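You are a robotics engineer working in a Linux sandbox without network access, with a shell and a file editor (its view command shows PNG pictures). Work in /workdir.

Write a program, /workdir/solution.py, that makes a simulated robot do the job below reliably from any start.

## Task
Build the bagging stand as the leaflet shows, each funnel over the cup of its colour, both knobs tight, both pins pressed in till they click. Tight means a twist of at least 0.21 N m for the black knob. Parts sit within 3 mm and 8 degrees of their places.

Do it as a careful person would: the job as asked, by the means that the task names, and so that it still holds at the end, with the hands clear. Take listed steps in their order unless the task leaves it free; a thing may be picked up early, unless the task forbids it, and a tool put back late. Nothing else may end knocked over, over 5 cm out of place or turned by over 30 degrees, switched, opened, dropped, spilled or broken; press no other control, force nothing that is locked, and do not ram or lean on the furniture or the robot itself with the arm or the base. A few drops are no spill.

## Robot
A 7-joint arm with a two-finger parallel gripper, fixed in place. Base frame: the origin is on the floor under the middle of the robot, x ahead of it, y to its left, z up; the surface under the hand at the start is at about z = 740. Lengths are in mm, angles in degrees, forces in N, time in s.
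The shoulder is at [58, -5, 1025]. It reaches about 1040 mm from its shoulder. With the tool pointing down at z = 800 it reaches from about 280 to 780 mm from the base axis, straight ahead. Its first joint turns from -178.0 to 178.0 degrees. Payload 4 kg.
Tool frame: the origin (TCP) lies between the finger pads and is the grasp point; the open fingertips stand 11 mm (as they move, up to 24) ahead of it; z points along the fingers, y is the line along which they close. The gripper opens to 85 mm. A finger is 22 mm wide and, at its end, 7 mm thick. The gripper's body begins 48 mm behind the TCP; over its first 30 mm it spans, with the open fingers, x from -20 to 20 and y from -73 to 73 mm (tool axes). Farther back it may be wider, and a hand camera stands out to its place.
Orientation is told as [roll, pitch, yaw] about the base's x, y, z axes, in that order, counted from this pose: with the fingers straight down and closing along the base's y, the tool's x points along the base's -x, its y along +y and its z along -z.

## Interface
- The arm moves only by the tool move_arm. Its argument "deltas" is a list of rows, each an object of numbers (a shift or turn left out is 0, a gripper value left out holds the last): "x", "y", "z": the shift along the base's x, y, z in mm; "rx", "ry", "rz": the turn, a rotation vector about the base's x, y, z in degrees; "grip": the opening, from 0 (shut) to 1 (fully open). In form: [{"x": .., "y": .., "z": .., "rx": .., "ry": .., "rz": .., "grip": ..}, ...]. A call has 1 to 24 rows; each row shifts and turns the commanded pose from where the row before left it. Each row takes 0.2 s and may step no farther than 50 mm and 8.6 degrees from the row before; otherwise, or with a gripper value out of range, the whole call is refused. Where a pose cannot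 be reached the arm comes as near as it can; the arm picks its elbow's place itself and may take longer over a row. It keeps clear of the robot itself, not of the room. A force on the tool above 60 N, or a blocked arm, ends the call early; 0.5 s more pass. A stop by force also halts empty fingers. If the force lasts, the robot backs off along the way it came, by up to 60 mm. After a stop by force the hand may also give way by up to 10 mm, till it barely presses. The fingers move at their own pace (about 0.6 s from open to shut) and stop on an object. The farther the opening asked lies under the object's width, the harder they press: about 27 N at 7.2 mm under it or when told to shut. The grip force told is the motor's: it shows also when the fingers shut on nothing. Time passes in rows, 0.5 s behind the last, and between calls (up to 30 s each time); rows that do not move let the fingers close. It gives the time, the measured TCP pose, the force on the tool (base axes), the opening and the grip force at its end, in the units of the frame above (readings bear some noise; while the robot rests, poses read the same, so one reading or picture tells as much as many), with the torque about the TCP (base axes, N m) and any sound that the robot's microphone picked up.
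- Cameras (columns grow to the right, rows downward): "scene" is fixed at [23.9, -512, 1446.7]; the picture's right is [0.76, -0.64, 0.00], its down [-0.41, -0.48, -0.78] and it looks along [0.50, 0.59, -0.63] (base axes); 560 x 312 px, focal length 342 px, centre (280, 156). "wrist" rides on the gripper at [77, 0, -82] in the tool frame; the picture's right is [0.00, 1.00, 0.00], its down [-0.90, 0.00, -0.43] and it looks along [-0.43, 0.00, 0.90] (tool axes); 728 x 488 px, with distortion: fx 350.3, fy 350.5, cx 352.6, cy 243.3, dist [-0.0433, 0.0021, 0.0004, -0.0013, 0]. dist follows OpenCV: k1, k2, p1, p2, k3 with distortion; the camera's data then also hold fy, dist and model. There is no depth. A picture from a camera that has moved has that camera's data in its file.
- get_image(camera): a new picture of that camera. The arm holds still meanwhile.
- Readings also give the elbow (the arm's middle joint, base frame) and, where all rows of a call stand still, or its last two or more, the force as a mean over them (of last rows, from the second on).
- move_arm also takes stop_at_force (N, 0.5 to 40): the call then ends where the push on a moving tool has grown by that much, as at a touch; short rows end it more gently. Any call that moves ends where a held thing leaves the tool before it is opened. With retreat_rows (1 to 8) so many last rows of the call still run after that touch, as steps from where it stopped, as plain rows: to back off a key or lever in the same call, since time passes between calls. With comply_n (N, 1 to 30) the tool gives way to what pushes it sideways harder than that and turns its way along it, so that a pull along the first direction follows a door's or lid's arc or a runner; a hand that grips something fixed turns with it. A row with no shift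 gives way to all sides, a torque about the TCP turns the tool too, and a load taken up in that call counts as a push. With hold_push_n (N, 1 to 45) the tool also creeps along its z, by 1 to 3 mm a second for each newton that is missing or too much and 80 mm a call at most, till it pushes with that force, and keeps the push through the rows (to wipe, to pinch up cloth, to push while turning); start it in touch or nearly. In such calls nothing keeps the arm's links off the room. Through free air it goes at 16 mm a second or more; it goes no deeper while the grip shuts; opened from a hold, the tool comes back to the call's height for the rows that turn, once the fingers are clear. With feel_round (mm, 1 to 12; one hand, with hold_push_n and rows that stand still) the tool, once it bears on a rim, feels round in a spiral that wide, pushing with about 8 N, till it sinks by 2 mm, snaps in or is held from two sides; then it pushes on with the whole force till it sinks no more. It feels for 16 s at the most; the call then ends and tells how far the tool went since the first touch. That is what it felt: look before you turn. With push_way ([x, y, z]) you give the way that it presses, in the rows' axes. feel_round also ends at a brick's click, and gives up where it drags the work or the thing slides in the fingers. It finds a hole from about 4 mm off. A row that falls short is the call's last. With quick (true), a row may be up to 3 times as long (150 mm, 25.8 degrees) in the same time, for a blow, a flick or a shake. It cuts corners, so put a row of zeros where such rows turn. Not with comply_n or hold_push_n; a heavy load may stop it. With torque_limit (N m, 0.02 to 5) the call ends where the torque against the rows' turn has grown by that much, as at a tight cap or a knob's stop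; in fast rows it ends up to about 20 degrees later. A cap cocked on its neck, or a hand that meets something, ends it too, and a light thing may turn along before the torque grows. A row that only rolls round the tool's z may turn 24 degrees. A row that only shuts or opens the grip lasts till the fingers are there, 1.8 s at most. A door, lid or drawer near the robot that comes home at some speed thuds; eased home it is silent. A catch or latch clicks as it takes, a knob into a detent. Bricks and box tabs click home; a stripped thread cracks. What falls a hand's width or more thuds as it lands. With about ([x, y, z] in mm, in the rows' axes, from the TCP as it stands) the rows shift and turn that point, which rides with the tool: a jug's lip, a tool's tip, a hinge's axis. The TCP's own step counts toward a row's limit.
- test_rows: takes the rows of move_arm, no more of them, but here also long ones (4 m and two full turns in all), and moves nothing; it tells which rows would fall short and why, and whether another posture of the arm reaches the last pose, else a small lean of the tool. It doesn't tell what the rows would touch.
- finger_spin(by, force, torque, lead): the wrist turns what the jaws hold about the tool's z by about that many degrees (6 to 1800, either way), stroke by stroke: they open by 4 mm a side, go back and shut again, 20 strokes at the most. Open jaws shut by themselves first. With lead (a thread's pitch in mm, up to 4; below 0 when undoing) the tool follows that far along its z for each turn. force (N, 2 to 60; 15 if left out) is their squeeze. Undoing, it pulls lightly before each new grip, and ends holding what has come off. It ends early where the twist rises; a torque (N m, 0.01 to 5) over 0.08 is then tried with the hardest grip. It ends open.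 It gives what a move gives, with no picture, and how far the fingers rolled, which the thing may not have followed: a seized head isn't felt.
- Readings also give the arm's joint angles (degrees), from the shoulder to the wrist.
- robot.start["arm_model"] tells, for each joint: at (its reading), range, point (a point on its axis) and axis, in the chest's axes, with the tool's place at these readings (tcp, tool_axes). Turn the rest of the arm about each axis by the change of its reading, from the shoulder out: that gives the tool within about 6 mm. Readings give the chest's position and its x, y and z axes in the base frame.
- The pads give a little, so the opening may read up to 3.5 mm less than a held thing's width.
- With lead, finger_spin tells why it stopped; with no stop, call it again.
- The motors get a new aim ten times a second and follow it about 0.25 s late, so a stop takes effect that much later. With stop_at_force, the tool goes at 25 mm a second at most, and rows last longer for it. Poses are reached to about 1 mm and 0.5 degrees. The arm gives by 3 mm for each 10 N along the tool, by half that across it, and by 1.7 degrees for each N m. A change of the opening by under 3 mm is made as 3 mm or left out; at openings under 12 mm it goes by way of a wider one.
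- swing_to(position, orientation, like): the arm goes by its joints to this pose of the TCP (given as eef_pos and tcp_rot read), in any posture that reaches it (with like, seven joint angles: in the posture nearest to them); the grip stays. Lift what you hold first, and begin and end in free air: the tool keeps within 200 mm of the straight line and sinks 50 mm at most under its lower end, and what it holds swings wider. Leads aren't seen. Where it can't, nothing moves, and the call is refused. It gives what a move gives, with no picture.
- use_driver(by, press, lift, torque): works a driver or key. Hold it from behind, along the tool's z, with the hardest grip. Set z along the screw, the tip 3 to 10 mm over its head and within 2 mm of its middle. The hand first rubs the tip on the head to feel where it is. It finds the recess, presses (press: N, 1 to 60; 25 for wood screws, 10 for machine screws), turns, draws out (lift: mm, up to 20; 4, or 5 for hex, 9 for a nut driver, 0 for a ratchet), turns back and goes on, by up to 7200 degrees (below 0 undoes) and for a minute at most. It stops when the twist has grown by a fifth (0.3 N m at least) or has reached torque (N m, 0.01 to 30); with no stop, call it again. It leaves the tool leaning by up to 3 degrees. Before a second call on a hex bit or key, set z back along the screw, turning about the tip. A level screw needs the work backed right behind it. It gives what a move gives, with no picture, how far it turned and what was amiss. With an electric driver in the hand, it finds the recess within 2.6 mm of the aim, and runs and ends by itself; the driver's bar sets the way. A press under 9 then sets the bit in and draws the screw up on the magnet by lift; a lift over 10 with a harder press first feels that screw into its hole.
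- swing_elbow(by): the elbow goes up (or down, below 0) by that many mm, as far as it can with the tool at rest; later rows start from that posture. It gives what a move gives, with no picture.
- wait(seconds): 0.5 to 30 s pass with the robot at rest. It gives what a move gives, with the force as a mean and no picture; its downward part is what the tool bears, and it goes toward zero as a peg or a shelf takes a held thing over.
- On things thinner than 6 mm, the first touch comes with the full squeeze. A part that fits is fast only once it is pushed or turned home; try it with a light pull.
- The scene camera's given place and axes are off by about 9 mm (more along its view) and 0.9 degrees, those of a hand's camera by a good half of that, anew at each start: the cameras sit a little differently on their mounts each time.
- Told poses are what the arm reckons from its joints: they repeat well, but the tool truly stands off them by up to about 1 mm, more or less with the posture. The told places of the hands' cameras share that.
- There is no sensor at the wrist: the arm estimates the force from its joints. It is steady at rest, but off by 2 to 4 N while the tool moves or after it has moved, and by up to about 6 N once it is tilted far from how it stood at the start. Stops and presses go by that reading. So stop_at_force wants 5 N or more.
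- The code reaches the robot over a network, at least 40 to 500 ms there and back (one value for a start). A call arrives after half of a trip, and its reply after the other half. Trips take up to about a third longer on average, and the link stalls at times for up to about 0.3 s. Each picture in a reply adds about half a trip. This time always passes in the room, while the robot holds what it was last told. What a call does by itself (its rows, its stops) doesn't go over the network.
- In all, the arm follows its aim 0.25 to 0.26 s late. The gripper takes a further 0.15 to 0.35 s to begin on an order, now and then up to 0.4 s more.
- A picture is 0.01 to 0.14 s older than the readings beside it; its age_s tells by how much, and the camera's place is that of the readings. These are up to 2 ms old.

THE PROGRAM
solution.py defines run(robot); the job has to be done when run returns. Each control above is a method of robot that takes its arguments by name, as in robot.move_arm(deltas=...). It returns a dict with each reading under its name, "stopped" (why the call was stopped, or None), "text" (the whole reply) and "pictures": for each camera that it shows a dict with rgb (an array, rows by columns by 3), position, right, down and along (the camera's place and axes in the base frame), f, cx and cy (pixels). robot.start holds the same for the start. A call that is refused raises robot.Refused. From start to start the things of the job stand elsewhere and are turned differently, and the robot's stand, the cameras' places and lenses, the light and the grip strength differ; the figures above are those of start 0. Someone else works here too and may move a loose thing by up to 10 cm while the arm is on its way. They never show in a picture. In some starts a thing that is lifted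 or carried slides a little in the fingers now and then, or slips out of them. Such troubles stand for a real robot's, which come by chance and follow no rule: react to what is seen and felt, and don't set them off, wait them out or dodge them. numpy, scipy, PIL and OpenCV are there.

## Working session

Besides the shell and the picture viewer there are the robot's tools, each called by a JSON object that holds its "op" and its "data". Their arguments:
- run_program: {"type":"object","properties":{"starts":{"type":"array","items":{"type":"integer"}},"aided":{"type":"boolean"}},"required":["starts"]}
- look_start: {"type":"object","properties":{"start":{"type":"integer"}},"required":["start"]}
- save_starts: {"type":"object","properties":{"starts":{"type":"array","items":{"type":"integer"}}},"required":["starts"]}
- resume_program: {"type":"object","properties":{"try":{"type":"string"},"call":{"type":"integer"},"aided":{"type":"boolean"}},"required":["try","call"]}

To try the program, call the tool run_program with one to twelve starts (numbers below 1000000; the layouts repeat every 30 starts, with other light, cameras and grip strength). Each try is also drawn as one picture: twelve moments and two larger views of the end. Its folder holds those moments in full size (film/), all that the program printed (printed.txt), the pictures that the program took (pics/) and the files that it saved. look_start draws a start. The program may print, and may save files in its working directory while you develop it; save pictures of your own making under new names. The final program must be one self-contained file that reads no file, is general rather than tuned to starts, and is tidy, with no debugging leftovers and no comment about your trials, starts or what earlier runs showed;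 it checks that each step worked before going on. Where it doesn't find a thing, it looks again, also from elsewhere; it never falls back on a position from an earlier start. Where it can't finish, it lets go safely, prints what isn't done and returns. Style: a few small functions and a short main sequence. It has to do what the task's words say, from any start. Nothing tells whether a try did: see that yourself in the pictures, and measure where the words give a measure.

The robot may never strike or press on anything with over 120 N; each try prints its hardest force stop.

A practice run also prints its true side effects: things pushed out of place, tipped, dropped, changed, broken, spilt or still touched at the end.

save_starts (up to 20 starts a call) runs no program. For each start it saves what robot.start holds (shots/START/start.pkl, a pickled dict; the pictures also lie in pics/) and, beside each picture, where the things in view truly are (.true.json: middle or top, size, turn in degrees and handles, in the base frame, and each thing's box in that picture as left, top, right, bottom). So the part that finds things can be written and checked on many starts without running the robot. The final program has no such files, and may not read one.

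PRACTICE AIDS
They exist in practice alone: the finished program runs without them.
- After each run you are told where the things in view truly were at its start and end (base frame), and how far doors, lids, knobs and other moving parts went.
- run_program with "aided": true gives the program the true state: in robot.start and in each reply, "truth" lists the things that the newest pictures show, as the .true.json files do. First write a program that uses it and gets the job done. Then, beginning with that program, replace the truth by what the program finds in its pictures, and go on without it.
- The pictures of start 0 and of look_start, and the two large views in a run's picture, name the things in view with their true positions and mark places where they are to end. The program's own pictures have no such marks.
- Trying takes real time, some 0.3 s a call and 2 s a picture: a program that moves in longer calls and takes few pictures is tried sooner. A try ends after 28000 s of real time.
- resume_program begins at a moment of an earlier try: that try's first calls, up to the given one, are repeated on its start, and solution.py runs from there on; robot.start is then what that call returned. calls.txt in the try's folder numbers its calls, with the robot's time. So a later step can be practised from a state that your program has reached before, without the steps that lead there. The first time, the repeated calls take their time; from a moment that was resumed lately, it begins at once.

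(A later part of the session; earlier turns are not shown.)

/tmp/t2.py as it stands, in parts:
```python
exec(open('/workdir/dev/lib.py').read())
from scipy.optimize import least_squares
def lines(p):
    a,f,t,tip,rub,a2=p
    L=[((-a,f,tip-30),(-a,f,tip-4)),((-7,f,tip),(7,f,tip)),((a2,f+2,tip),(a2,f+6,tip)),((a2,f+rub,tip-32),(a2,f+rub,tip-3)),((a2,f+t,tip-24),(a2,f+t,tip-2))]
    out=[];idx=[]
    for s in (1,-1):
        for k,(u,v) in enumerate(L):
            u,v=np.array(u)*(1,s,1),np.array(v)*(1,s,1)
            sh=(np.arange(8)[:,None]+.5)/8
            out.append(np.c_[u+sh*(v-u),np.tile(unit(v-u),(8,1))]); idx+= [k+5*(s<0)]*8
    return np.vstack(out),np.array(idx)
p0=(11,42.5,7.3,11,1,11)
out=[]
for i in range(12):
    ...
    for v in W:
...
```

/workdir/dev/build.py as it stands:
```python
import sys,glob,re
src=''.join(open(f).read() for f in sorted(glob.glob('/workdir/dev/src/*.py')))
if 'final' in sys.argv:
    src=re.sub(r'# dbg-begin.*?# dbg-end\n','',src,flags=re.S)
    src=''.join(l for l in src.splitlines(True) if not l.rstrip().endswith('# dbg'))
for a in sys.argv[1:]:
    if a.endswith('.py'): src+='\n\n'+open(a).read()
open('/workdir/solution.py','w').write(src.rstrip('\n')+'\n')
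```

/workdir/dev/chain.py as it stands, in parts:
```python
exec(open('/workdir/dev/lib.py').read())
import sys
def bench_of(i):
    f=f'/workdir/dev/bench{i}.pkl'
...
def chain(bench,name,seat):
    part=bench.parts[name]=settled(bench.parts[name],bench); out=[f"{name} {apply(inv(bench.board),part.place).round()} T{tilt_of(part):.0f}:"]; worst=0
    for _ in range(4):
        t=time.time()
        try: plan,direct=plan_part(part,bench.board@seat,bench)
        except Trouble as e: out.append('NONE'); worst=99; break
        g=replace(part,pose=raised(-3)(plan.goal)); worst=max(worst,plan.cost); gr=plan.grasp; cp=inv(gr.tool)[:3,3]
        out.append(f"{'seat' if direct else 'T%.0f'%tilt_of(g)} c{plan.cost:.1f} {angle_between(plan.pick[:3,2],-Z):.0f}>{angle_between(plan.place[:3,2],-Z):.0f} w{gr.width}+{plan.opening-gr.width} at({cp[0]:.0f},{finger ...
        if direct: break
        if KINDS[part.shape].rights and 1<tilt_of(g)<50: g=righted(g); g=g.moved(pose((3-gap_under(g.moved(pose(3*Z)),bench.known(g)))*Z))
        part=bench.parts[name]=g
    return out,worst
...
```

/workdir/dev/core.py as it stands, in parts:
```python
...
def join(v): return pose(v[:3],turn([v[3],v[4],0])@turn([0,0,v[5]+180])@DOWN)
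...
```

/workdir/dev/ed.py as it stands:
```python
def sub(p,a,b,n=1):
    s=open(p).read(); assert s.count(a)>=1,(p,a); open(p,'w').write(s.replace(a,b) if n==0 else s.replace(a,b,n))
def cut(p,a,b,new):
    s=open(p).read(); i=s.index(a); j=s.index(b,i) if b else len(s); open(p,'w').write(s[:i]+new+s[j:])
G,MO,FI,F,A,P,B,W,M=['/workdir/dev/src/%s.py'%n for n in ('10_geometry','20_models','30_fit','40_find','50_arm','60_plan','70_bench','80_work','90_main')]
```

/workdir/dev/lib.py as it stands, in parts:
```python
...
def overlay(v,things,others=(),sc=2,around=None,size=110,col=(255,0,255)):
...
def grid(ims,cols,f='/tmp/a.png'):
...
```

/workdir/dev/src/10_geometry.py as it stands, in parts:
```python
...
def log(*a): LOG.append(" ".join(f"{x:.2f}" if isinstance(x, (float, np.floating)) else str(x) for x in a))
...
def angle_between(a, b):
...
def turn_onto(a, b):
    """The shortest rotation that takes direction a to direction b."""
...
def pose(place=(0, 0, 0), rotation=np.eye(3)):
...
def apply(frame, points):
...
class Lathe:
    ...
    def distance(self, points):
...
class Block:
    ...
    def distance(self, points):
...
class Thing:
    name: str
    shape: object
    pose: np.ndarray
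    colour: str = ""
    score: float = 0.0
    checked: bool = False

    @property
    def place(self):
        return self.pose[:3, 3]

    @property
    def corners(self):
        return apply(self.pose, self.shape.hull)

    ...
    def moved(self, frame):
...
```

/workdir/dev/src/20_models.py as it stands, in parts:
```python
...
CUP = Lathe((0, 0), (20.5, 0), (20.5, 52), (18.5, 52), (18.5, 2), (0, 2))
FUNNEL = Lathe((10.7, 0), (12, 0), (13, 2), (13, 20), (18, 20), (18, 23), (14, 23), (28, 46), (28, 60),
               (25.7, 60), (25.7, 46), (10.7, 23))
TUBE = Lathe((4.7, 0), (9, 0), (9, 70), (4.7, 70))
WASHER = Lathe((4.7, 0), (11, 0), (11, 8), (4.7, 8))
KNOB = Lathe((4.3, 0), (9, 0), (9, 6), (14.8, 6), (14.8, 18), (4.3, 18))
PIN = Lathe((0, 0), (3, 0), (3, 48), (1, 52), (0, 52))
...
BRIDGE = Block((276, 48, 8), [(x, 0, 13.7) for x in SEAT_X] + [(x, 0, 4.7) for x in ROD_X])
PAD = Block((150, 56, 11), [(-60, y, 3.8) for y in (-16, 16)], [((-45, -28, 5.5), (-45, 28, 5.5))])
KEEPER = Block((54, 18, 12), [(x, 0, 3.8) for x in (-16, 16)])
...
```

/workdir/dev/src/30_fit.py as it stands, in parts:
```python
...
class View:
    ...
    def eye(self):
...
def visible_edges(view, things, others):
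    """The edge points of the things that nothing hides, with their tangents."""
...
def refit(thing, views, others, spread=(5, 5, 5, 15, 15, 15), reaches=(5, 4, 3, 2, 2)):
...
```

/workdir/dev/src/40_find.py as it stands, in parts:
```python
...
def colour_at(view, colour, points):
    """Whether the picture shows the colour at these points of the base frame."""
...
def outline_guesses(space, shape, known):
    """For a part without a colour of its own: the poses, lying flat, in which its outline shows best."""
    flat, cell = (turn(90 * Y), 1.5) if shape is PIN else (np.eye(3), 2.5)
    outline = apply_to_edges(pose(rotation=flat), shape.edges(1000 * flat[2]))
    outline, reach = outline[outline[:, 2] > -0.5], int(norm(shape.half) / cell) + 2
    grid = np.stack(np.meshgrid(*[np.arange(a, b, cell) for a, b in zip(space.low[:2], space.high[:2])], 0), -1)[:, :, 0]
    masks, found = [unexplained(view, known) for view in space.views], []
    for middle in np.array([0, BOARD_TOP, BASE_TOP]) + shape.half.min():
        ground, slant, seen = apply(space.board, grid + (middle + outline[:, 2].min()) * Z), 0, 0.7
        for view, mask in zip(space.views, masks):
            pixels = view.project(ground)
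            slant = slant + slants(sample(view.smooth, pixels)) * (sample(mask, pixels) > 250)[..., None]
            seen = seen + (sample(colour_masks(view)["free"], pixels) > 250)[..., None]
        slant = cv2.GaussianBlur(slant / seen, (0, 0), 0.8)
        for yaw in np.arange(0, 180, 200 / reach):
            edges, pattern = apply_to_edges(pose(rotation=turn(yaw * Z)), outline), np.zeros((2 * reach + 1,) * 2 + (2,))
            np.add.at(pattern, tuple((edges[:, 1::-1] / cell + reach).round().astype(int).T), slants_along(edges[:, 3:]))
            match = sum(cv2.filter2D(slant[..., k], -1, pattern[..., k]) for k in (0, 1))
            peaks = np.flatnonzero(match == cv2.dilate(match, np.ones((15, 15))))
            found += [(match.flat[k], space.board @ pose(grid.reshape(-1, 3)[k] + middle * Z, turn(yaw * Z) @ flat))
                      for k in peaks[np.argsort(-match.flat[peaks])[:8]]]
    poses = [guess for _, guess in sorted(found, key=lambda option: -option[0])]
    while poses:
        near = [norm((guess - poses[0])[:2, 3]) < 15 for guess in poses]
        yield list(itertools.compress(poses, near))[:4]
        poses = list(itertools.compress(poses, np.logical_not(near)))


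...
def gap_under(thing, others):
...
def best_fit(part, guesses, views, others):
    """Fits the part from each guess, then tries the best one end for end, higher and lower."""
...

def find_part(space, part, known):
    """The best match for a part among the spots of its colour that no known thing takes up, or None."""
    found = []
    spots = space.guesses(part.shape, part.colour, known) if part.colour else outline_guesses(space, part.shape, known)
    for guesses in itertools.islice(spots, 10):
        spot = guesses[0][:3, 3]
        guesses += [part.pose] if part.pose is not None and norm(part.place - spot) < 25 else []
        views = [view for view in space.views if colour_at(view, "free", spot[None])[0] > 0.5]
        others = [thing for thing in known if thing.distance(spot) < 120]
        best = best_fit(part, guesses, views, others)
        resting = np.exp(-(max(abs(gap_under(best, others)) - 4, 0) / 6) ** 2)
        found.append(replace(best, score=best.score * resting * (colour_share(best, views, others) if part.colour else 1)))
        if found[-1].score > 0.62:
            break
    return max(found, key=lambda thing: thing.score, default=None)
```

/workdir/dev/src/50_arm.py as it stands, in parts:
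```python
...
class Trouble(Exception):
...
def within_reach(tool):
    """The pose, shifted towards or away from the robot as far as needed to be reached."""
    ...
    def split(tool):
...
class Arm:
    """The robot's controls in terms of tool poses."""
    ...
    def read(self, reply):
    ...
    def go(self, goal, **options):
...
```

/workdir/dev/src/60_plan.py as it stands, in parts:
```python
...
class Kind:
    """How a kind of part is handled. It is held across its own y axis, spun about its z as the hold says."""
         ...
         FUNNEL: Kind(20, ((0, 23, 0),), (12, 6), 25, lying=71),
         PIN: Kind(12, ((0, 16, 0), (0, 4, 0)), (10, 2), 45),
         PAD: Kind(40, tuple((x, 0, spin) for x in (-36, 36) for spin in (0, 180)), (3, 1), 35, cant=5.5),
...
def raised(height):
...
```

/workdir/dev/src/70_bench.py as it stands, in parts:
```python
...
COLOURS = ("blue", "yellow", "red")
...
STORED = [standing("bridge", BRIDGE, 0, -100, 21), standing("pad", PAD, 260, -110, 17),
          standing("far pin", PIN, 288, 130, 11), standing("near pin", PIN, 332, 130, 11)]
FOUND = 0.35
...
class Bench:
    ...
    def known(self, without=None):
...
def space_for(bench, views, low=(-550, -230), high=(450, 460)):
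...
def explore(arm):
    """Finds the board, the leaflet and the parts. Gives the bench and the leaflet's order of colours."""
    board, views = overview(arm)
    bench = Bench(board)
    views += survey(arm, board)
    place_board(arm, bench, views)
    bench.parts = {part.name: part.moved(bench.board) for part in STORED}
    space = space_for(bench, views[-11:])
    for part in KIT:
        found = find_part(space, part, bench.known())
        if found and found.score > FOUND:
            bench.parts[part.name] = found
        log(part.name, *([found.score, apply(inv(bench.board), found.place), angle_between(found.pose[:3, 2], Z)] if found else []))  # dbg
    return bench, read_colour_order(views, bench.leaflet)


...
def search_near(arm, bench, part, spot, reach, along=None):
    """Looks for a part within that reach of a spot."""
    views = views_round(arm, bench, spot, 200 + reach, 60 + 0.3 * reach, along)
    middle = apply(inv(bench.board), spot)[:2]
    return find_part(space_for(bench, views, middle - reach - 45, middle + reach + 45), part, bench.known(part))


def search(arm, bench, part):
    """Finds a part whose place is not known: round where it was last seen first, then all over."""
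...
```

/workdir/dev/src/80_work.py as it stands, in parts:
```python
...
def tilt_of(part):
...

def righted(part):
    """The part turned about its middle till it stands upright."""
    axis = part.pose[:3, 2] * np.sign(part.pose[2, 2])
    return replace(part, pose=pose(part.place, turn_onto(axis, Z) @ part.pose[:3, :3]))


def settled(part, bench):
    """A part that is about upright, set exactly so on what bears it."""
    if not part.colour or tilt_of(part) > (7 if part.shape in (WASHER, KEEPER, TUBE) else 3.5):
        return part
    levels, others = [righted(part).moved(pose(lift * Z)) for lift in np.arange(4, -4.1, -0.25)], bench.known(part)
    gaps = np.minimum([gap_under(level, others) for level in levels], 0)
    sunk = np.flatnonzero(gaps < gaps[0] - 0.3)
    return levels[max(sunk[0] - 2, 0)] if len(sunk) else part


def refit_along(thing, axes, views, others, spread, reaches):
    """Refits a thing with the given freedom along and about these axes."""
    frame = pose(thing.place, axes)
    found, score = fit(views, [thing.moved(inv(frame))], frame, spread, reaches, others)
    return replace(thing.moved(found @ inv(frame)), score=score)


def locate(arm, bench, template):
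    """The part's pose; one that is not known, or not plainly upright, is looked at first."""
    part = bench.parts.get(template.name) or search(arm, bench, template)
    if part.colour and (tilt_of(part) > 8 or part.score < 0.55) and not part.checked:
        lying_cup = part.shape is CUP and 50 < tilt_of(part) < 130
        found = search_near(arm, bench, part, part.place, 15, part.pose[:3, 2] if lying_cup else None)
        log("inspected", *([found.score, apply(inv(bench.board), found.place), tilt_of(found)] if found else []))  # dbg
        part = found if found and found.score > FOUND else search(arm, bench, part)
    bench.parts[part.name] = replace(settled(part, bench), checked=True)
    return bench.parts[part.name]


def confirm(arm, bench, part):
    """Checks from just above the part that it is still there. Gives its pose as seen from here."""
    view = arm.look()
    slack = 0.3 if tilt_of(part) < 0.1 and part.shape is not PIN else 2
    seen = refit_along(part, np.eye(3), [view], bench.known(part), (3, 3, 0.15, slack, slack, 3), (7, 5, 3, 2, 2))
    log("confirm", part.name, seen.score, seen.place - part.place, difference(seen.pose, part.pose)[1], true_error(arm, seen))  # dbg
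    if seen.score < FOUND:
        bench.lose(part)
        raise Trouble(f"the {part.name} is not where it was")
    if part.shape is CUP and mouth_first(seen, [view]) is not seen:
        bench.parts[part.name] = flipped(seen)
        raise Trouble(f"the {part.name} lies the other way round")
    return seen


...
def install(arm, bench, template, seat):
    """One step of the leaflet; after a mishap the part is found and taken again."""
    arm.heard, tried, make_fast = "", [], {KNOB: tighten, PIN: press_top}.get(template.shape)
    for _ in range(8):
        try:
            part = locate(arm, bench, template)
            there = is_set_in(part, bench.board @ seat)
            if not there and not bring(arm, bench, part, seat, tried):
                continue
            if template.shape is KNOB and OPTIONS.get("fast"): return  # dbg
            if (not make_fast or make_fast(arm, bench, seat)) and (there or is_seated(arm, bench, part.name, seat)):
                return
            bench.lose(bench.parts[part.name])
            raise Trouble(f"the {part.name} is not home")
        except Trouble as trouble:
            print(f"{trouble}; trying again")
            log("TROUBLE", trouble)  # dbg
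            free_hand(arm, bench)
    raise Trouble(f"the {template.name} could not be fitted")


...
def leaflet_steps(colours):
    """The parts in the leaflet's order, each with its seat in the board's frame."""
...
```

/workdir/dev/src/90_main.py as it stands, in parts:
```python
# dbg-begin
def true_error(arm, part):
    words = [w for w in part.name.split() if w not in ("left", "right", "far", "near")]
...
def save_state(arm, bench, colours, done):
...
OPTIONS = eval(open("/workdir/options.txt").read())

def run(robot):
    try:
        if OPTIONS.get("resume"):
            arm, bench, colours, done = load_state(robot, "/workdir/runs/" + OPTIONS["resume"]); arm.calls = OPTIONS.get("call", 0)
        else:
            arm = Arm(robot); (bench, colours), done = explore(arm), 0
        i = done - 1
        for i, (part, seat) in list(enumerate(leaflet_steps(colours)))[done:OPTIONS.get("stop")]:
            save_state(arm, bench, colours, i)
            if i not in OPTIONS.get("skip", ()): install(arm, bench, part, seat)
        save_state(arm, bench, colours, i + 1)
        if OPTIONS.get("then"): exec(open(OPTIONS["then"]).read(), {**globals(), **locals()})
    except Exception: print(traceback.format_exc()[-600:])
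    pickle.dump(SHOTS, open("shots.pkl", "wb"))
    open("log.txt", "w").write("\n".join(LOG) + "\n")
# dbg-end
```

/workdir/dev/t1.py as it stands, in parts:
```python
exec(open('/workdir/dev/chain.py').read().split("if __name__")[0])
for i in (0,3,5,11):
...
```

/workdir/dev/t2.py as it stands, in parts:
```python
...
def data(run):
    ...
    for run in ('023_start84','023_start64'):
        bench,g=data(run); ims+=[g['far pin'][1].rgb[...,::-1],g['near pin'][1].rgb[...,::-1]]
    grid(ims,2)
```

View /tmp/a.png

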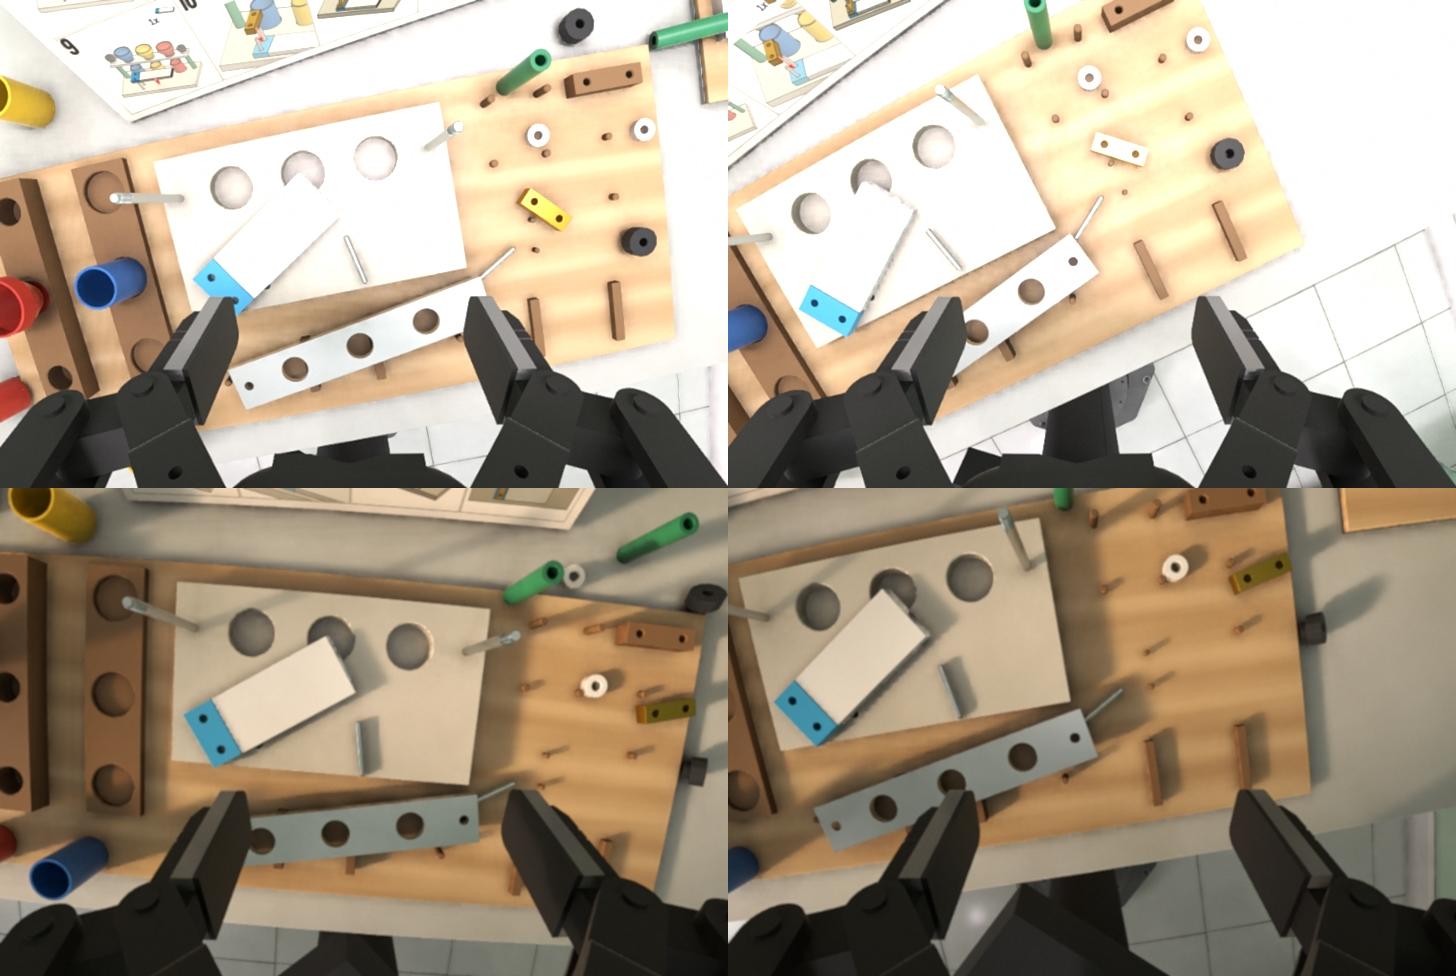

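```bash
cd /workdir && cat > dev/t3.py <<'E'
exec(open('/workdir/dev/t2.py').read().split("if __name__")[0])
for run in ('023_start84','023_start64'):
    bench,g=data(run); B=bench.board
    for p in STORED[:3]:
      for mode in ('near','survey'):
        V=g[p.name] if mode=='near' else g['survey']; m=apply(inv(B),bench.last_seen[p.name])[:2]
        space=space_for(bench,V,m-175,m+175) if mode=='near' else space_for(bench,V)
        t=time.time(); known=bench.known(p); out=[]
        for gs in itertools.islice(outline_guesses(space,p.shape,known),3 if p.shape is not PIN else 8):
            spot=gs[0][:3,3]; views=[v for v in V if colour_at(v,'free',spot[None])[0]>.5]; others=[k for k in known if k.distance(spot)<200]
            b=best_fit(p,gs,views,others)
            ax=b.pose[:3,2] if p.shape is PIN else b.pose[:3,0]
            sh=[refit(b.moved(pose(s*ax*2*p.shape.half.max())),views,others,(.3,)*6,(2,)).score for s in (-1,1)]
            out.append(f"{apply(inv(B),b.place).round()} s{b.score:.2f}/{max(sh):.2f} g{gap_under(b,others):.0f} T{angle_between(b.pose[:3,2],Z):.0f};")
        print(run,mode,p.name,*out,f"{time.time()-t:.0f}s",flush=True)
E
python dev/t3.py
```

```text
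023_start84 near bridge [ 21. -85.  26.] s0.77/0.15 g1 T0; [ 91. -72.  26.] s0.42/0.18 g1 T3; [-50. -97.  27.] s0.48/0.15 g-2 T0; 2s
023_start84 survey bridge [ 20. -85.  25.] s0.78/0.13 g0 T0; [ 92. -73.  25.] s0.41/0.18 g0 T1; [446. 228.  -3.] s0.37/0.14 g-22 T16; 5s
023_start84 near pad [-50.  34.  28.] s0.66/0.35 g-6 T2; [-41. -95.  23.] s0.38/0.22 g-4 T164; [-75.  18.  29.] s0.28/0.10 g-3 T1; 2s
023_start84 survey pad [-49.  33.  28.] s0.65/0.24 g-4 T1; [455. 226.  14.] s0.44/0.20 g-1 T9; [ 210. -232.   20.] s0.27/0.43 g1 T19; 3s
023_start84 near far pin [176. -30.  15.] s0.64/0.09 g-4 T73; [34.  3. 29.] s0.70/0.13 g0 T88; [-64. -72.  29.] s0.57/0.44 g4 T92; [  66. -104.   30.] s0.45/0.43 g8 T90; [ 56. -51.  30.] s0.51/0.44 g15 T91; [116. -40.  30.] s0.47/0.49 g8 T90; [-22.  14.  34.] s0.36/0.39 g6 T91; [ -64. -126.   31.] s0.45/0.42 g7 T91; 2s
023_start84 survey far pin [176. -31.  13.] s0.66/0.14 g0 T92; [33.  3. 27.] s0.59/0.17 g-2 T89; [428. 282.   8.] s0.57/0.47 g3 T93; [427. 115.   8.] s0.53/0.46 g5 T90; [-82. -75.  29.] s0.48/0.41 g17 T90; [454.  87.   7.] s0.48/0.43 g4 T91; [-116.   -6.   35.] s0.46/0.16 g7 T91; [427. 233.   8.] s0.59/0.50 g5 T90; 5s
023_start64 near bridge [ 19. -85.  25.] s0.76/0.18 g-1 T1; [ 89. -71.  25.] s0.41/0.17 g-1 T2; [-52. -98.  25.] s0.39/0.15 g-0 T2; 2s
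023_start64 survey bridge [ 19. -84.  25.] s0.74/0.19 g-0 T0; [ 89. -71.  24.] s0.43/0.18 g-0 T0; [447. 175.   2.] s0.18/0.18 g-6 T173; 4s
023_start64 near pad [-50.  36.  26.] s0.72/0.19 g-7 T2; [-24.  52.  30.] s0.39/0.33 g-3 T178; [-76.  19.  27.] s0.32/0.15 g-4 T1; 1s
023_start64 survey pad [-49.  36.  29.] s0.67/0.22 g-4 T2; [-24.  52.  30.] s0.40/0.26 g-1 T0; [-74.  19.  30.] s0.41/0.13 g-2 T1; 4s
023_start64 near far pin [-27.  14.  31.] s0.41/0.38 g2 T91; [ 8. 36. 31.] s0.42/0.44 g3 T89; [39.  1. 27.] s0.46/0.12 g-2 T92; [ 56. -50.  25.] s0.46/0.36 g13 T91; [-84.  11.  33.] s0.41/0.14 g5 T91; [-116.   -5.   34.] s0.40/0.12 g6 T92; [  4. -47.  32.] s0.28/0.19 g14 T92; [41. 90. 12.] s0.00/0.08 g-6 T90; 2s
023_start64 survey far pin [33. -0. 29.] s0.54/0.17 g0 T92; [ 58. -49.  29.] s0.46/0.42 g15 T91; [131. 223.  32.] s0.52/0.43 g4 T116; [184. 228.  22.] s0.49/0.43 g-0 T102; [ 3. 32. 35.] s0.41/0.42 g7 T90; [150. 218.  27.] s0.61/0.55 g13 T83; [-115.   -7.   27.] s0.38/0.13 g-1 T89; [-31.  10.  34.] s0.41/0.45 g6 T90; 6s
```

```bash
cd /workdir && python - <<'E'
exec(open('/workdir/dev/ed.py').read())
sub(G,'''    checked: bool = False
''','''    checked: bool = False   # whether its pose is known well enough to take it
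    hints: tuple = ()       # poses in which it may well be found
''')
sub(F,'np.arange(0, 180, 200 / reach)','np.arange(0, 360 if shape is PAD else 180, 200 / reach)')
cut(F,'def find_part(',None,'''def standing_out(thing, views, others):
    """How sure it is that a thing's edges are its own: they must not run on beyond its ends."""
    length = 2 * thing.shape.half.max() * np.eye(3)[thing.shape.half.argmax()]
    beyond = [refit(replace(thing, pose=thing.pose @ pose(side * length)), views, others, [0.3] * 6, [2]) for side in (-1, 1)]
    return np.clip(1.5 - 1.5 * max(copy.score for copy in beyond) / (thing.score + 0.01), 0, 1)


def find_part(space, part, known):
    """The best match for a part among the spots with its colour or outline that no known thing takes up, or None."""
    if part.colour:
        spots, likeness = space.guesses(part.shape, part.colour, known), colour_share
    else:
        spots, likeness = itertools.chain(([hint] for hint in part.hints), outline_guesses(space, part.shape, known)), standing_out
    found = []
    for guesses in itertools.islice(spots, 10):
        spot = guesses[0][:3, 3]
        views = [view for view in space.views if colour_at(view, "free", spot[None])[0] > 0.5]
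        others = [thing for thing in known if thing.distance(spot) < 90 + part.shape.half.max()]
        best = best_fit(part, guesses + [hint for hint in part.hints if norm(hint[:3, 3] - spot) < 25], views, others)
        resting = np.exp(-(max(abs(gap_under(best, others)) - 4, 0) / 6) ** 2)
        found.append(replace(best, score=best.score * resting * likeness(best, views, others) * (len(views) > 1)))
        if found[-1].score > 0.62:
            break
    return max(found, key=lambda thing: thing.score, default=None)


''')
sub(B,'bench.parts = {part.name: part.moved(bench.board) for part in STORED}','bench.parts = {part.name: replace(part.moved(bench.board), checked=True) for part in STORED}')
cut(W,'def settled(','def refit_along','''def settled(part, bench):
    """A part that is about upright, set exactly so on what bears it."""
    if tilt_of(part) > (7 if part.shape in (WASHER, KEEPER, TUBE) else 3.5):
        return part
    levels, others = [righted(part).moved(pose(lift * Z)) for lift in np.arange(6, -4.1, -0.25)], bench.known(part)
    gaps = np.minimum([gap_under(level, others) for level in levels], 0)
    sunk = np.flatnonzero(gaps < gaps[0] - 0.3)
    return levels[max(sunk[0] - 2, 0)] if len(sunk) else part


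''')
cut(W,'def locate(','def confirm(','''def locate(arm, bench, template, seat):
    """The part's pose; one that is not known, or not plainly upright, is looked at first."""
    template = replace(template, hints=[bench.board @ place for place in (template.pose, seat) if place is not None])
    part = bench.parts.get(template.name) or search(arm, bench, template)
    if part.checked:
        return part
    if tilt_of(part) > 8 or part.score < 0.55:
        lying_cup = part.shape is CUP and 50 < tilt_of(part) < 130
        found = search_near(arm, bench, replace(part, hints=[part.pose]), part.place, 15, part.pose[:3, 2] if lying_cup else None)
        log("inspected", *([found.score, apply(inv(bench.board), found.place), tilt_of(found), true_error(arm, found)] if found else []))  # dbg
        part = found if found and found.score > FOUND else search(arm, bench, template)
    bench.parts[part.name] = replace(settled(part, bench), checked=True)
    return bench.parts[part.name]


''')
sub(W,'part = locate(arm, bench, template)','part = locate(arm, bench, template, seat)')
sub(P,'PIN: Kind(12, ((0, 16, 0), (0, 4, 0)), (10, 2), 45),','PIN: Kind(12, ((0, 16, 0), (0, 4, 0)), (10, 2, 1), 55, False, (0, 9, -9)),')
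sub(B,'''    middle = apply(inv(bench.board), spot)[:2]
    return find_part(space_for(bench, views, middle - reach - 45, middle + reach + 45), part, bench.known(part))''','''    middle, margin = apply(inv(bench.board), spot)[:2], reach + max(45, part.shape.half.max())
    return find_part(space_for(bench, views, middle - margin, middle + margin), part, bench.known(part))''')
E
cat > dev/t3.py <<'E'
exec(open('/workdir/dev/t2.py').read().split("if __name__")[0])
exec(open('/workdir/dev/chain.py').read().split("import sys\n")[1].split("if __name__")[0])
seats={p.name:s for p,s in leaflet_steps(COLOURS)}
for run in ('023_start84','023_start64'):
    bench,g=data(run); B=bench.board
    for p in STORED:
        V=g[p.name]; m=apply(inv(B),bench.last_seen[p.name])[:2]
        space=space_for(bench,V,m-175,m+175); t=time.time()
        b=find_part(space,replace(p,hints=[B@p.pose,B@seats[p.name]]),bench.known(p)); b=bench.parts[p.name]=settled(b,bench)
        print(run,p.name,f"{apply(inv(B),b.place).round()} s{b.score:.2f} {(B[:3,:3].T@b.pose[:3,2]).round(2)} {(B[:3,:3].T@b.pose[:3,0]).round(2)}",f"{time.time()-t:.0f}s",flush=True)
    for n in ('bridge','far pin','near pin','pad'):
        print(*chain(bench,n,seats[n])[0]); bench.parts[n]=replace(bench.parts[n],pose=B@seats[n])
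E
python dev/t3.py
```

```text
023_start84 bridge [ 21. -85.  25.] s0.77 [0. 0. 1.] [ 0.99  0.17 -0.  ] 2s
023_start84 pad [-151.  -31.   31.] s0.51 [0. 0. 1.] [-0.84 -0.54  0.  ] 4s
023_start84 far pin [34.  3. 29.] s0.70 [ 0.21 -0.98  0.04] [ 0.01 -0.03 -1.  ] 1s
023_start84 near pin [ 269. -104.    7.] s0.94 [-1.   -0.07 -0.04] [ 0.04  0.01 -1.  ] 2s
bridge [ 21. -85.  25.] T0: seat c1.0 0>0 w48+16 at(-0,2) 0s,
far pin [34.  3. 29.] T88: seat c8.3 33>55 w6+16 at(-4,-7) 5s,
near pin [ 269. -104.    7.] T92: NONE
pad [-151.  -31.   31.] T0: seat c2.3 0>6 w56+16 at(-36,3) 0s,
023_start64 bridge [ 19. -85.  25.] s0.76 [-0.  0.  1.] [0.98 0.19 0.  ] 2s
023_start64 pad [-50.  36.  31.] s0.52 [-0.  0.  1.] [0.84 0.55 0.  ] 4s
023_start64 far pin [39.  1. 27.] s0.46 [ 0.17 -0.99 -0.03] [-0.01  0.03 -1.  ] 2s
023_start64 near pin [ 9. 30. 24.] s0.60 [0.85 0.52 0.04] [ 0.04  0.03 -1.  ] 2s
bridge [ 19. -85.  25.] T0: seat c1.0 0>0 w48+16 at(-0,2) 0s,
far pin [39.  1. 27.] T92: NONE
near pin [ 9. 30. 24.] T87: NONE
pad [-50.  36.  30.] T0: NONE
```

```bash
cd /workdir && python - <<'E'
exec(open('/workdir/dev/ed.py').read())
cut(F,'def standing_out(','def find_part(','''def standing_out(thing, views, others):
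    """How sure it is that a thing's edges are its own: enough must show, and a pin's must not run on beyond its ends."""
    shown = min(sum(len(visible_edges(view, [thing], others)) for view in views) / 110, 1)
    if thing.shape is not PIN:
        return shown
    beyond = [replace(thing, pose=thing.pose @ pose(end * PIN.half * Z)) for end in (-2, 2)]
    running_on = max(refit(copy, views, [], [0.3] * 6, [2]).score for copy in beyond)
    return shown * np.clip(1.5 - 1.5 * running_on / (thing.score + 0.01), 0, 1)


''')
cut(W,'def righted(','def refit_along','''def settled(part, bench):
    """A part that stands about upright or lies about level, set exactly so on what bears it."""
    axis = part.pose[:3, 2]
    aim = axis * (1, 1, 0) if part.shape in (PIN, TUBE, CUP) and abs(axis[2]) < 0.7 else axis * Z
    if angle_between(axis, aim) > (3.5 if part.shape in (CUP, FUNNEL, KNOB, PAD, BRIDGE) else 7):
        return part
    rotation, others = turn_onto(axis, aim) @ part.pose[:3, :3], bench.known(part)
    levels = [replace(part, pose=pose(part.place + lift * Z, rotation)) for lift in np.arange(6, -4.1, -0.25)]
    gaps = np.minimum([gap_under(level, others) for level in levels], 0)
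    sunk = np.flatnonzero(gaps < gaps[0] - 0.3)
    return levels[max(sunk[0] - 2, 0)] if len(sunk) else part


''')
sub('dev/chain.py','g=righted(g);','g=replace(g,pose=pose(g.place,turn_onto(g.pose[:3,2]*np.sign(g.pose[2,2]),Z)@g.pose[:3,:3]));')
E
grep -n righted dev/src/*.py; python dev/t3.py
```

```text
023_start84 bridge [ 21. -85.  25.] s0.77 [0. 0. 1.] [ 0.99  0.17 -0.  ] 2s
023_start84 pad [-151.  -31.   31.] s0.65 [0. 0. 1.] [-0.84 -0.54  0.  ] 2s
023_start84 far pin [34.  3. 28.] s0.70 [ 0.21 -0.98  0.  ] [ 0.  0. -1.] 1s
023_start84 near pin [177. -31.  12.] s0.75 [ 0.86  0.52 -0.  ] [ 0. -0. -1.] 1s
bridge [ 21. -85.  25.] T0: seat c1.0 0>0 w48+16 at(-0,2) 0s,
far pin [34.  3. 28.] T90: seat c9.1 35>55 w6+16 at(-4,-8) 5s,
near pin [177. -31.  12.] T90: seat c7.8 35>55 w6+16 at(-4,-8) 5s,
pad [-151.  -31.   31.] T0: seat c2.3 0>6 w56+16 at(-36,3) 0s,
023_start64 bridge [ 19. -85.  25.] s0.76 [-0.  0.  1.] [0.98 0.19 0.  ] 2s
023_start64 pad [-151.  -29.   30.] s0.53 [-0.  0.  1.] [-0.84 -0.54 -0.  ] 4s
023_start64 far pin [39.  1. 28.] s0.46 [ 0.17 -0.99  0.  ] [-0. -0. -1.] 2s
023_start64 near pin [173. -39.  17.] s0.53 [ 0.83  0.44 -0.35] [-0.3  -0.17 -0.94] 2s
bridge [ 19. -85.  31.] T0: seat c1.0 0>0 w48+16 at(-0,2) 0s,
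far pin [39.  1. 28.] T90: seat c9.4 35>55 w6+16 at(6,-1) 4s,
near pin [173. -39.  17.] T110: seat c12.1 55>55 w6+16 at(-6,-1) 5s,
pad [-151.  -29.   30.] T0: seat c2.3 0>6 w56+16 at(-36,3) 0s,
```

```bash
cd /workdir && cat > dev/t4.py <<'E'
exec(open('/workdir/dev/t2.py').read().split("if __name__")[0])
ims=[]
for run in ('023_start84','023_start64'):
    bench,g=data(run); B=bench.board; p=STORED[1]
    V=g[p.name]; m=apply(inv(B),bench.last_seen[p.name])[:2]
    space=space_for(bench,V,m-175,m+175); known=bench.known(p)
    for k,gs in enumerate(itertools.islice(outline_guesses(space,p.shape,known),4)):
        b=best_fit(p,gs,V,known); print(apply(inv(B),b.place).round(),b.score,gap_under(b,known),[len(visible_edges(v,[b],known)) for v in V])
        if k<2: ims+=[overlay(v,[b],known,2,b.place,200) for v in V[:2]]
grid(ims,4)
E
python dev/t4.py
```

```text
[-50.  34.  28.] 0.663804984218985 -5.877503203877399 [175, 160, 156]
[-151.  -31.   31.] 0.6459932644989506 -1.3651665738154506 [128, 124, 139]
[ -96. -129.   -4.] 0.0 -16.684424793476566 [0, 5, 0]
[-43. -99.  12.] 0.39936271287581854 -7.570605944320668 [154, 130, 125]
[-50.  36.  26.] 0.7152049872832593 -7.379688764943119 [157, 159, 154]
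[-25.  52.  24.] 0.4431183678683513 -7.967903798050143 [154, 163, 156]
[-151.  -29.   32.] 0.5298998090024224 -2.8177213833685055 [141, 163, 148]
[-76.  19.  27.] 0.3196438225563881 -4.434003599122626 [179, 162, 164]
```

View /tmp/a.png

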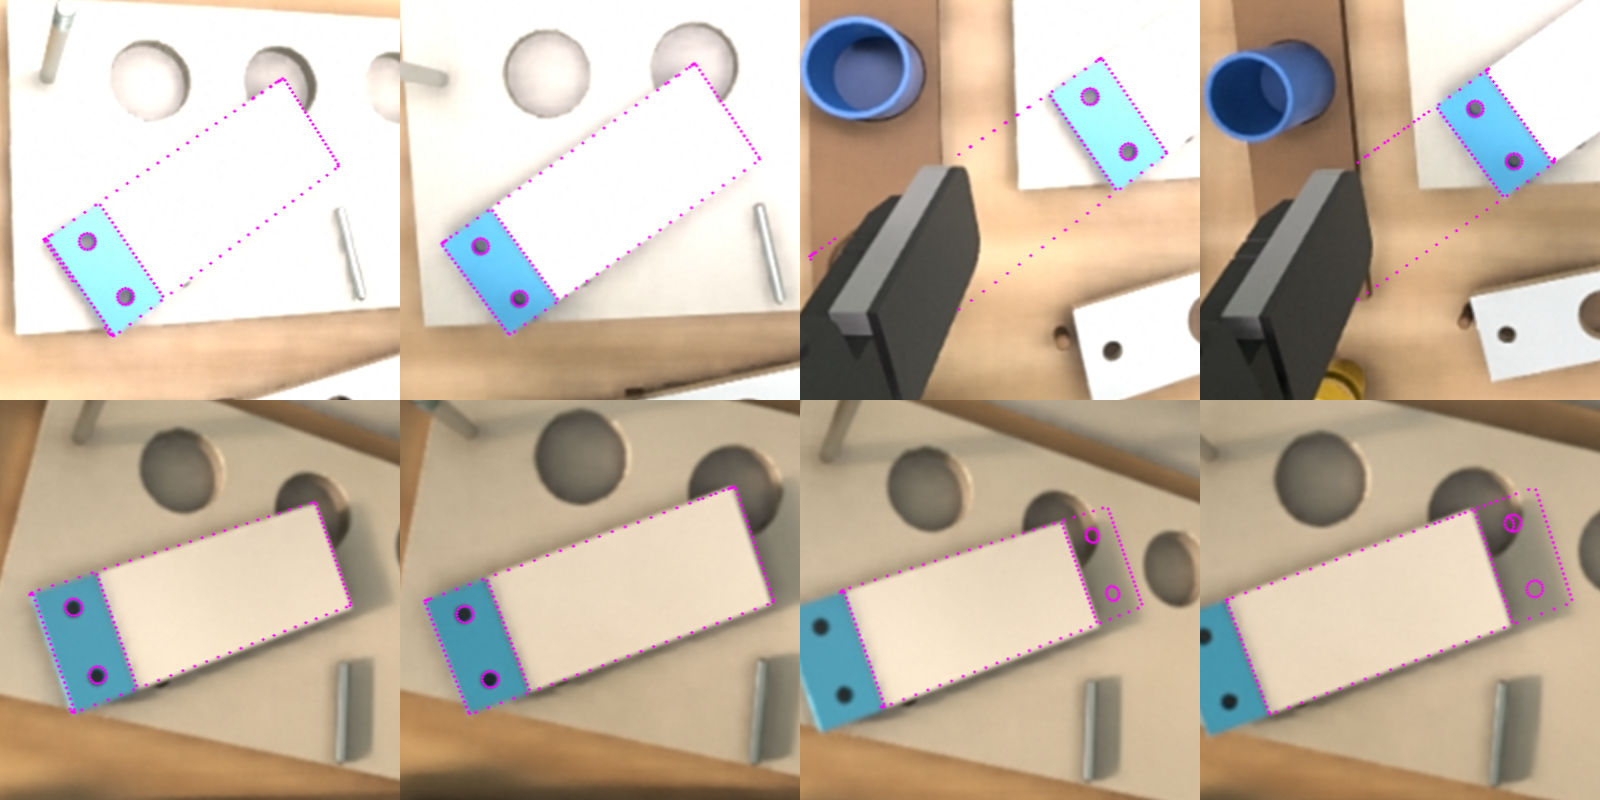

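```bash
cd /workdir && python - <<'E'
exec(open('/workdir/dev/ed.py').read())
cut(F,'def standing_out(','    beyond = ','''def standing_out(thing, views, others):
    """How sure it is that a thing's edges are its own: enough show, round no bare wood, and a pin's end with it."""
    shown = min(sum(len(visible_edges(view, [thing], others)) for view in views) / 110, 1)
    if thing.shape is not PIN:
        inside = apply(thing.pose, thing.shape.rims[:, :3] * 0.8)
        return shown * (1 - sum(colour_at(view, "wood", inside).mean() for view in views) / max(len(views), 1))
''')
sub(F,'abs(gap_under(best, others)) - 4, 0)','abs(gap_under(best, others)) - (7 if part.shape is PAD else 4), 0)')
E
python dev/t3.py | grep -v ': '; python dev/build.py; grep state99 runs/023_start*/log.txt
```

```text
023_start84 bridge [ 21. -85.  25.] s0.67 [0. 0. 1.] [ 0.99  0.17 -0.  ] 2s
023_start84 pad [-50.  34.  31.] s0.66 [0. 0. 1.] [ 0.84  0.54 -0.  ] 2s
023_start84 far pin [34.  3. 28.] s0.70 [ 0.21 -0.98  0.  ] [ 0.  0. -1.] 1s
023_start84 near pin [177. -31.  12.] s0.75 [ 0.86  0.52 -0.  ] [ 0. -0. -1.] 1s
023_start64 bridge [ 19. -85.  25.] s0.61 [-0.  0.  1.] [0.98 0.19 0.  ] 5s
023_start64 pad [-50.  36.  31.] s0.71 [-0.  0.  1.] [0.84 0.55 0.  ] 2s
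023_start64 far pin [39.  1. 28.] s0.46 [ 0.17 -0.99  0.  ] [-0. -0. -1.] 2s
023_start64 near pin [173. -39.  17.] s0.53 [ 0.83  0.44 -0.35] [-0.3  -0.17 -0.94] 2s
runs/023_start64/log.txt:=== state99 at call 69 time 144.70 real 204
runs/023_start84/log.txt:=== state99 at call 72 time 150.90 real 215
```

```bash
cd /workdir && python - <<'E'
exec(open('/workdir/dev/ed.py').read())
sub(M,'# dbg-begin\n','''def run(robot):
    arm, steps = Arm(robot), leaflet_steps(COLOURS)
    try:
        bench, colours = explore(arm)
        steps = leaflet_steps(colours)
        while steps:
            save_state(arm, bench, colours, 17 - len(steps))  # dbg
            install(arm, bench, *steps[0])
            steps.pop(0)
        print("The stand is built.")
    except Trouble as trouble:
        print(f"Stopped: {trouble}. Not fitted: {', '.join(part.name for part, _ in steps)}.")
    arm.go(within_reach(raised(80)(arm.tool)))
# dbg-begin
''')
sub(M,'''def run(robot):
    try:
        if OPTIONS.get("resume"):''','''plain_run = run
def run(robot):
    try:
        if not OPTIONS or list(OPTIONS) == ["fast"]: plain_run(robot); raise SystemExit
        if OPTIONS.get("resume"):''')
sub(M,'''    except Exception: print''','''    except SystemExit: pass
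    except Exception: print''')
E
cat > dev/x5.py <<'E'
bench.last_seen = {'far pin': np.array([450.2, 303.6, 760.0]), 'near pin': np.array([486.6, 166.1, 760.0]), 'pad': np.array([403.7, 369.0, 760.0]), 'bridge': np.array([362.9, 235.2, 760.0])}
install(arm, bench, STORED[1], STORED[1].pose)
install(arm, bench, STORED[0], STORED[0].pose)
save_state(arm, bench, colours, 98)
for st in leaflet_steps(colours)[13:15]: install(arm, bench, *st)
E
echo "dict(stop=0,resume='023_start84/state99.pkl',call=72,then='/workdir/dev/x5.py')" > options.txt; python dev/build.py
sed -i 's/"def save_state"//' dev/src/90_main.py; grep -n "i + 1" dev/src/90_main.py
```

```text
53:        save_state(arm, bench, colours, i + 1)
```

{"op": "resume_program", "data": {"try": "023_start84", "call": 72, "aided": true}}

```text
start 84: the program ran to its end; ended at 353 s after 107 calls; force stops 0; side effects: none; picture: runs/024_start84/film.png
truly, at the start (base frame, mm): funnel bridge middle [339.0, 240.0, 765.0], turned -45.0 degrees; blue catch cup middle [286.0, 477.0, 777.0], turned -45.0 degrees; blue stand funnel middle [230.0, 696.0, 761.0], turned 8.0 degrees; yellow catch cup middle [381.0, 656.0, 766.0], turned -71.0 degrees; yellow stand funnel middle [172.0, 353.0, 779.0], turned -175.0 degrees; red catch cup middle [81.0, 530.0, 771.0], turned 15.0 degrees; red stand funnel middle [219.0, 544.0, 781.0], turned -45.0 degrees; spacer tube middle [815.0, 137.0, 758.0], turned -87.0 degrees; thick washer middle [641.0, 206.0, 753.0], turned 0.0 degrees; spacer tube middle [663.0, 261.0, 784.0], turned 100.0 degrees; thick washer middle [709.0, 118.0, 753.0], turned -51.0 degrees; bag pad middle [516.0, 50.0, 762.0], turned -45.0 degrees; brass keeper bar middle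 [585.0, 156.0, 755.0], turned 1.0 degrees; black knob middle [751.0, 236.0, 749.0], turned 173.0 degrees; black knob middle [614.0, 54.0, 758.0], turned -119.0 degrees; bag pin middle [706.0, 199.0, 777.0], turned -45.0 degrees
truly, at the end (base frame, mm): funnel bridge middle [340.0, 240.0, 765.0], turned -45.0 degrees; blue catch cup middle [286.0, 477.0, 777.0], turned -45.0 degrees; blue stand funnel middle [230.0, 696.0, 761.0], turned 8.0 degrees; yellow catch cup middle [381.0, 656.0, 766.0], turned -71.0 degrees; yellow stand funnel middle [172.0, 353.0, 779.0], turned -175.0 degrees; red catch cup middle [81.0, 530.0, 771.0], turned 15.0 degrees; red stand funnel middle [219.0, 544.0, 781.0], turned -45.0 degrees; spacer tube middle [815.0, 137.0, 758.0], turned -87.0 degrees; thick washer middle [641.0, 206.0, 753.0], turned 0.0 degrees; thick washer middle [709.0, 118.0, 753.0], turned -51.0 degrees; bag pad middle [517.0, 49.0, 762.0], turned -44.0 degrees; brass keeper bar middle [585.0, 156.0, 755.0], turned 1.0 degrees; black knob middle [614.0, 54.0, 758.0], turned -119.0 degrees; bag pin middle [387.0, 373.0, 779.0], turned -144.0 degrees; bag pin middle [365.0, 350.0, 779.0], turned 71.0 degrees; bagging stand work board middle [410.0, 311.0, 755.0], turned -45.0 degrees
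```

```bash
cd /workdir && grep -v '^#' runs/024_start84/log.txt | cut -c1-170; grep -c snap runs/024_start84/log.txt; cat runs/024_start84/printed.txt
```

```text
=== state99 at call 72 time 150.90 real 162
search pad None 0.68 [-48.82  33.95  28.78]
plan pad True 0.49 72 leans 0.00 5.50
confirm pad 0.70 [ 0.19  0.17 -0.18] 0.42 | truth [-0.8  0.3 -0.6] tilt 0
held 0.88 [-2.15  0.23  2.06] [-0.01  0.25  0.15] | truth [ 1.2 -1.8  2.1] tilt 6
board 0.83 [-0.89  0.53 -0.07] [-0. -0.  0.]
lowered to -1.94
board 0.79 [ 0.43 -0.03 -0.27] [-0.   -0.    0.09]
seated? pad 0.93 [ 0.31  0.17 -1.1 ] 0.44 | truth [ 0.5 -1.2 -0.4] tilt 0
search bridge None 0.64 [ 21.12 -85.31  26.17]
plan bridge True 0.94 64 leans 0.00 0.00
confirm bridge 0.78 [-0.76  0.17 -0.1 ] 0.04 | truth [ 0.9 -0.6  0. ] tilt 0
held 0.67 [-0.49 -0.04  0.06] [0.02 0.46 0.11] | truth [ 1.3 -0.7  0.5] tilt 0
board 0.61 [-0.24 -0.37 -0.82] [-0.   -0.    0.14]
lowered to 0.73
board 0.63 [ 1.11 -0.2  -0.44] [-0.   -0.   -0.09]
seated? bridge 0.76 [-0.23 -0.03  0.58] 0.16 | truth [0.2 0.2 1.3] tilt 0
=== state98 at call 112 time 225.00 real 277
search far pin None 0.69 [32.7   3.22 29.04]
inspected 0.71 [33.53  2.72 30.6 ] 89.20 | truth [-0.   1.  -1.3] tilt 90
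plan far pin True 9.11 22 leans 35.00 55.00
confirm far pin 0.76 [1.13 1.83 0.07] 1.45 | truth [-1.2 -0.8  1.4] tilt 90
held 0.64 [-0.68 -0.13  0.07] [-0.02  1.31 -0.26] | truth [ 0.1 -1.3  1.8] tilt 2
board 0.63 [-0.74 -0.25  1.11] [ 0.    0.   -0.34]
held 0.72 [-0.64 -0.06  0.18] [0.01 0.84 0.09] | truth [ 0.  -1.5  2.8] tilt 1
board 0.65 [ 0.09  0.19 -0.51] [0.   0.   0.06]
pressed snap -1.66
board 0.71 [ 0.11  0.03 -0.76] [0.   0.   0.14]
seated? far pin 0.78 [ 0.35  0.08 -0.02] 0.09 | truth [0.4 0.4 1.5] tilt 0
search near pin None 0.65 [176.34 -31.04  13.4 ]
inspected 0.60 [177.08 -32.66   9.91] 91.52 | truth [-125.   210.3   30.6] tilt 0
plan near pin True 7.69 22 leans 35.00 55.00
confirm near pin 0.62 [-2.66  1.49  0.03] 2.99 | truth [-122.4  208.8   28.6] tilt 0
held 0.73 [-0.65 -0.16 -0.13] [-0.01  0.44 -0.16] | truth [ 22.8  22.7 -19.3] tilt 0
board 0.68 [0.3  0.03 1.25] [-0.    0.   -0.11]
held 0.71 [ 0.19  0.01 -0.01] [-0.01  0.77 -0.07] | truth [ 23.   22.8 -21.6] tilt 0
board 0.70 [-0.09  0.06 -0.39] [-0.    0.    0.15]
pressed snap -2.49
board 0.74 [-0.07  0.05 -0.19] [-0.    0.   -0.04]
seated? near pin 0.78 [ 0.89 -0.27 -0.07] 0.24 | truth [22.8 23.   0.8] tilt 0
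4
```

```bash
cd /workdir; echo "dict(fast=True)" > options.txt; python dev/build.py
```

```text
(no output)
```

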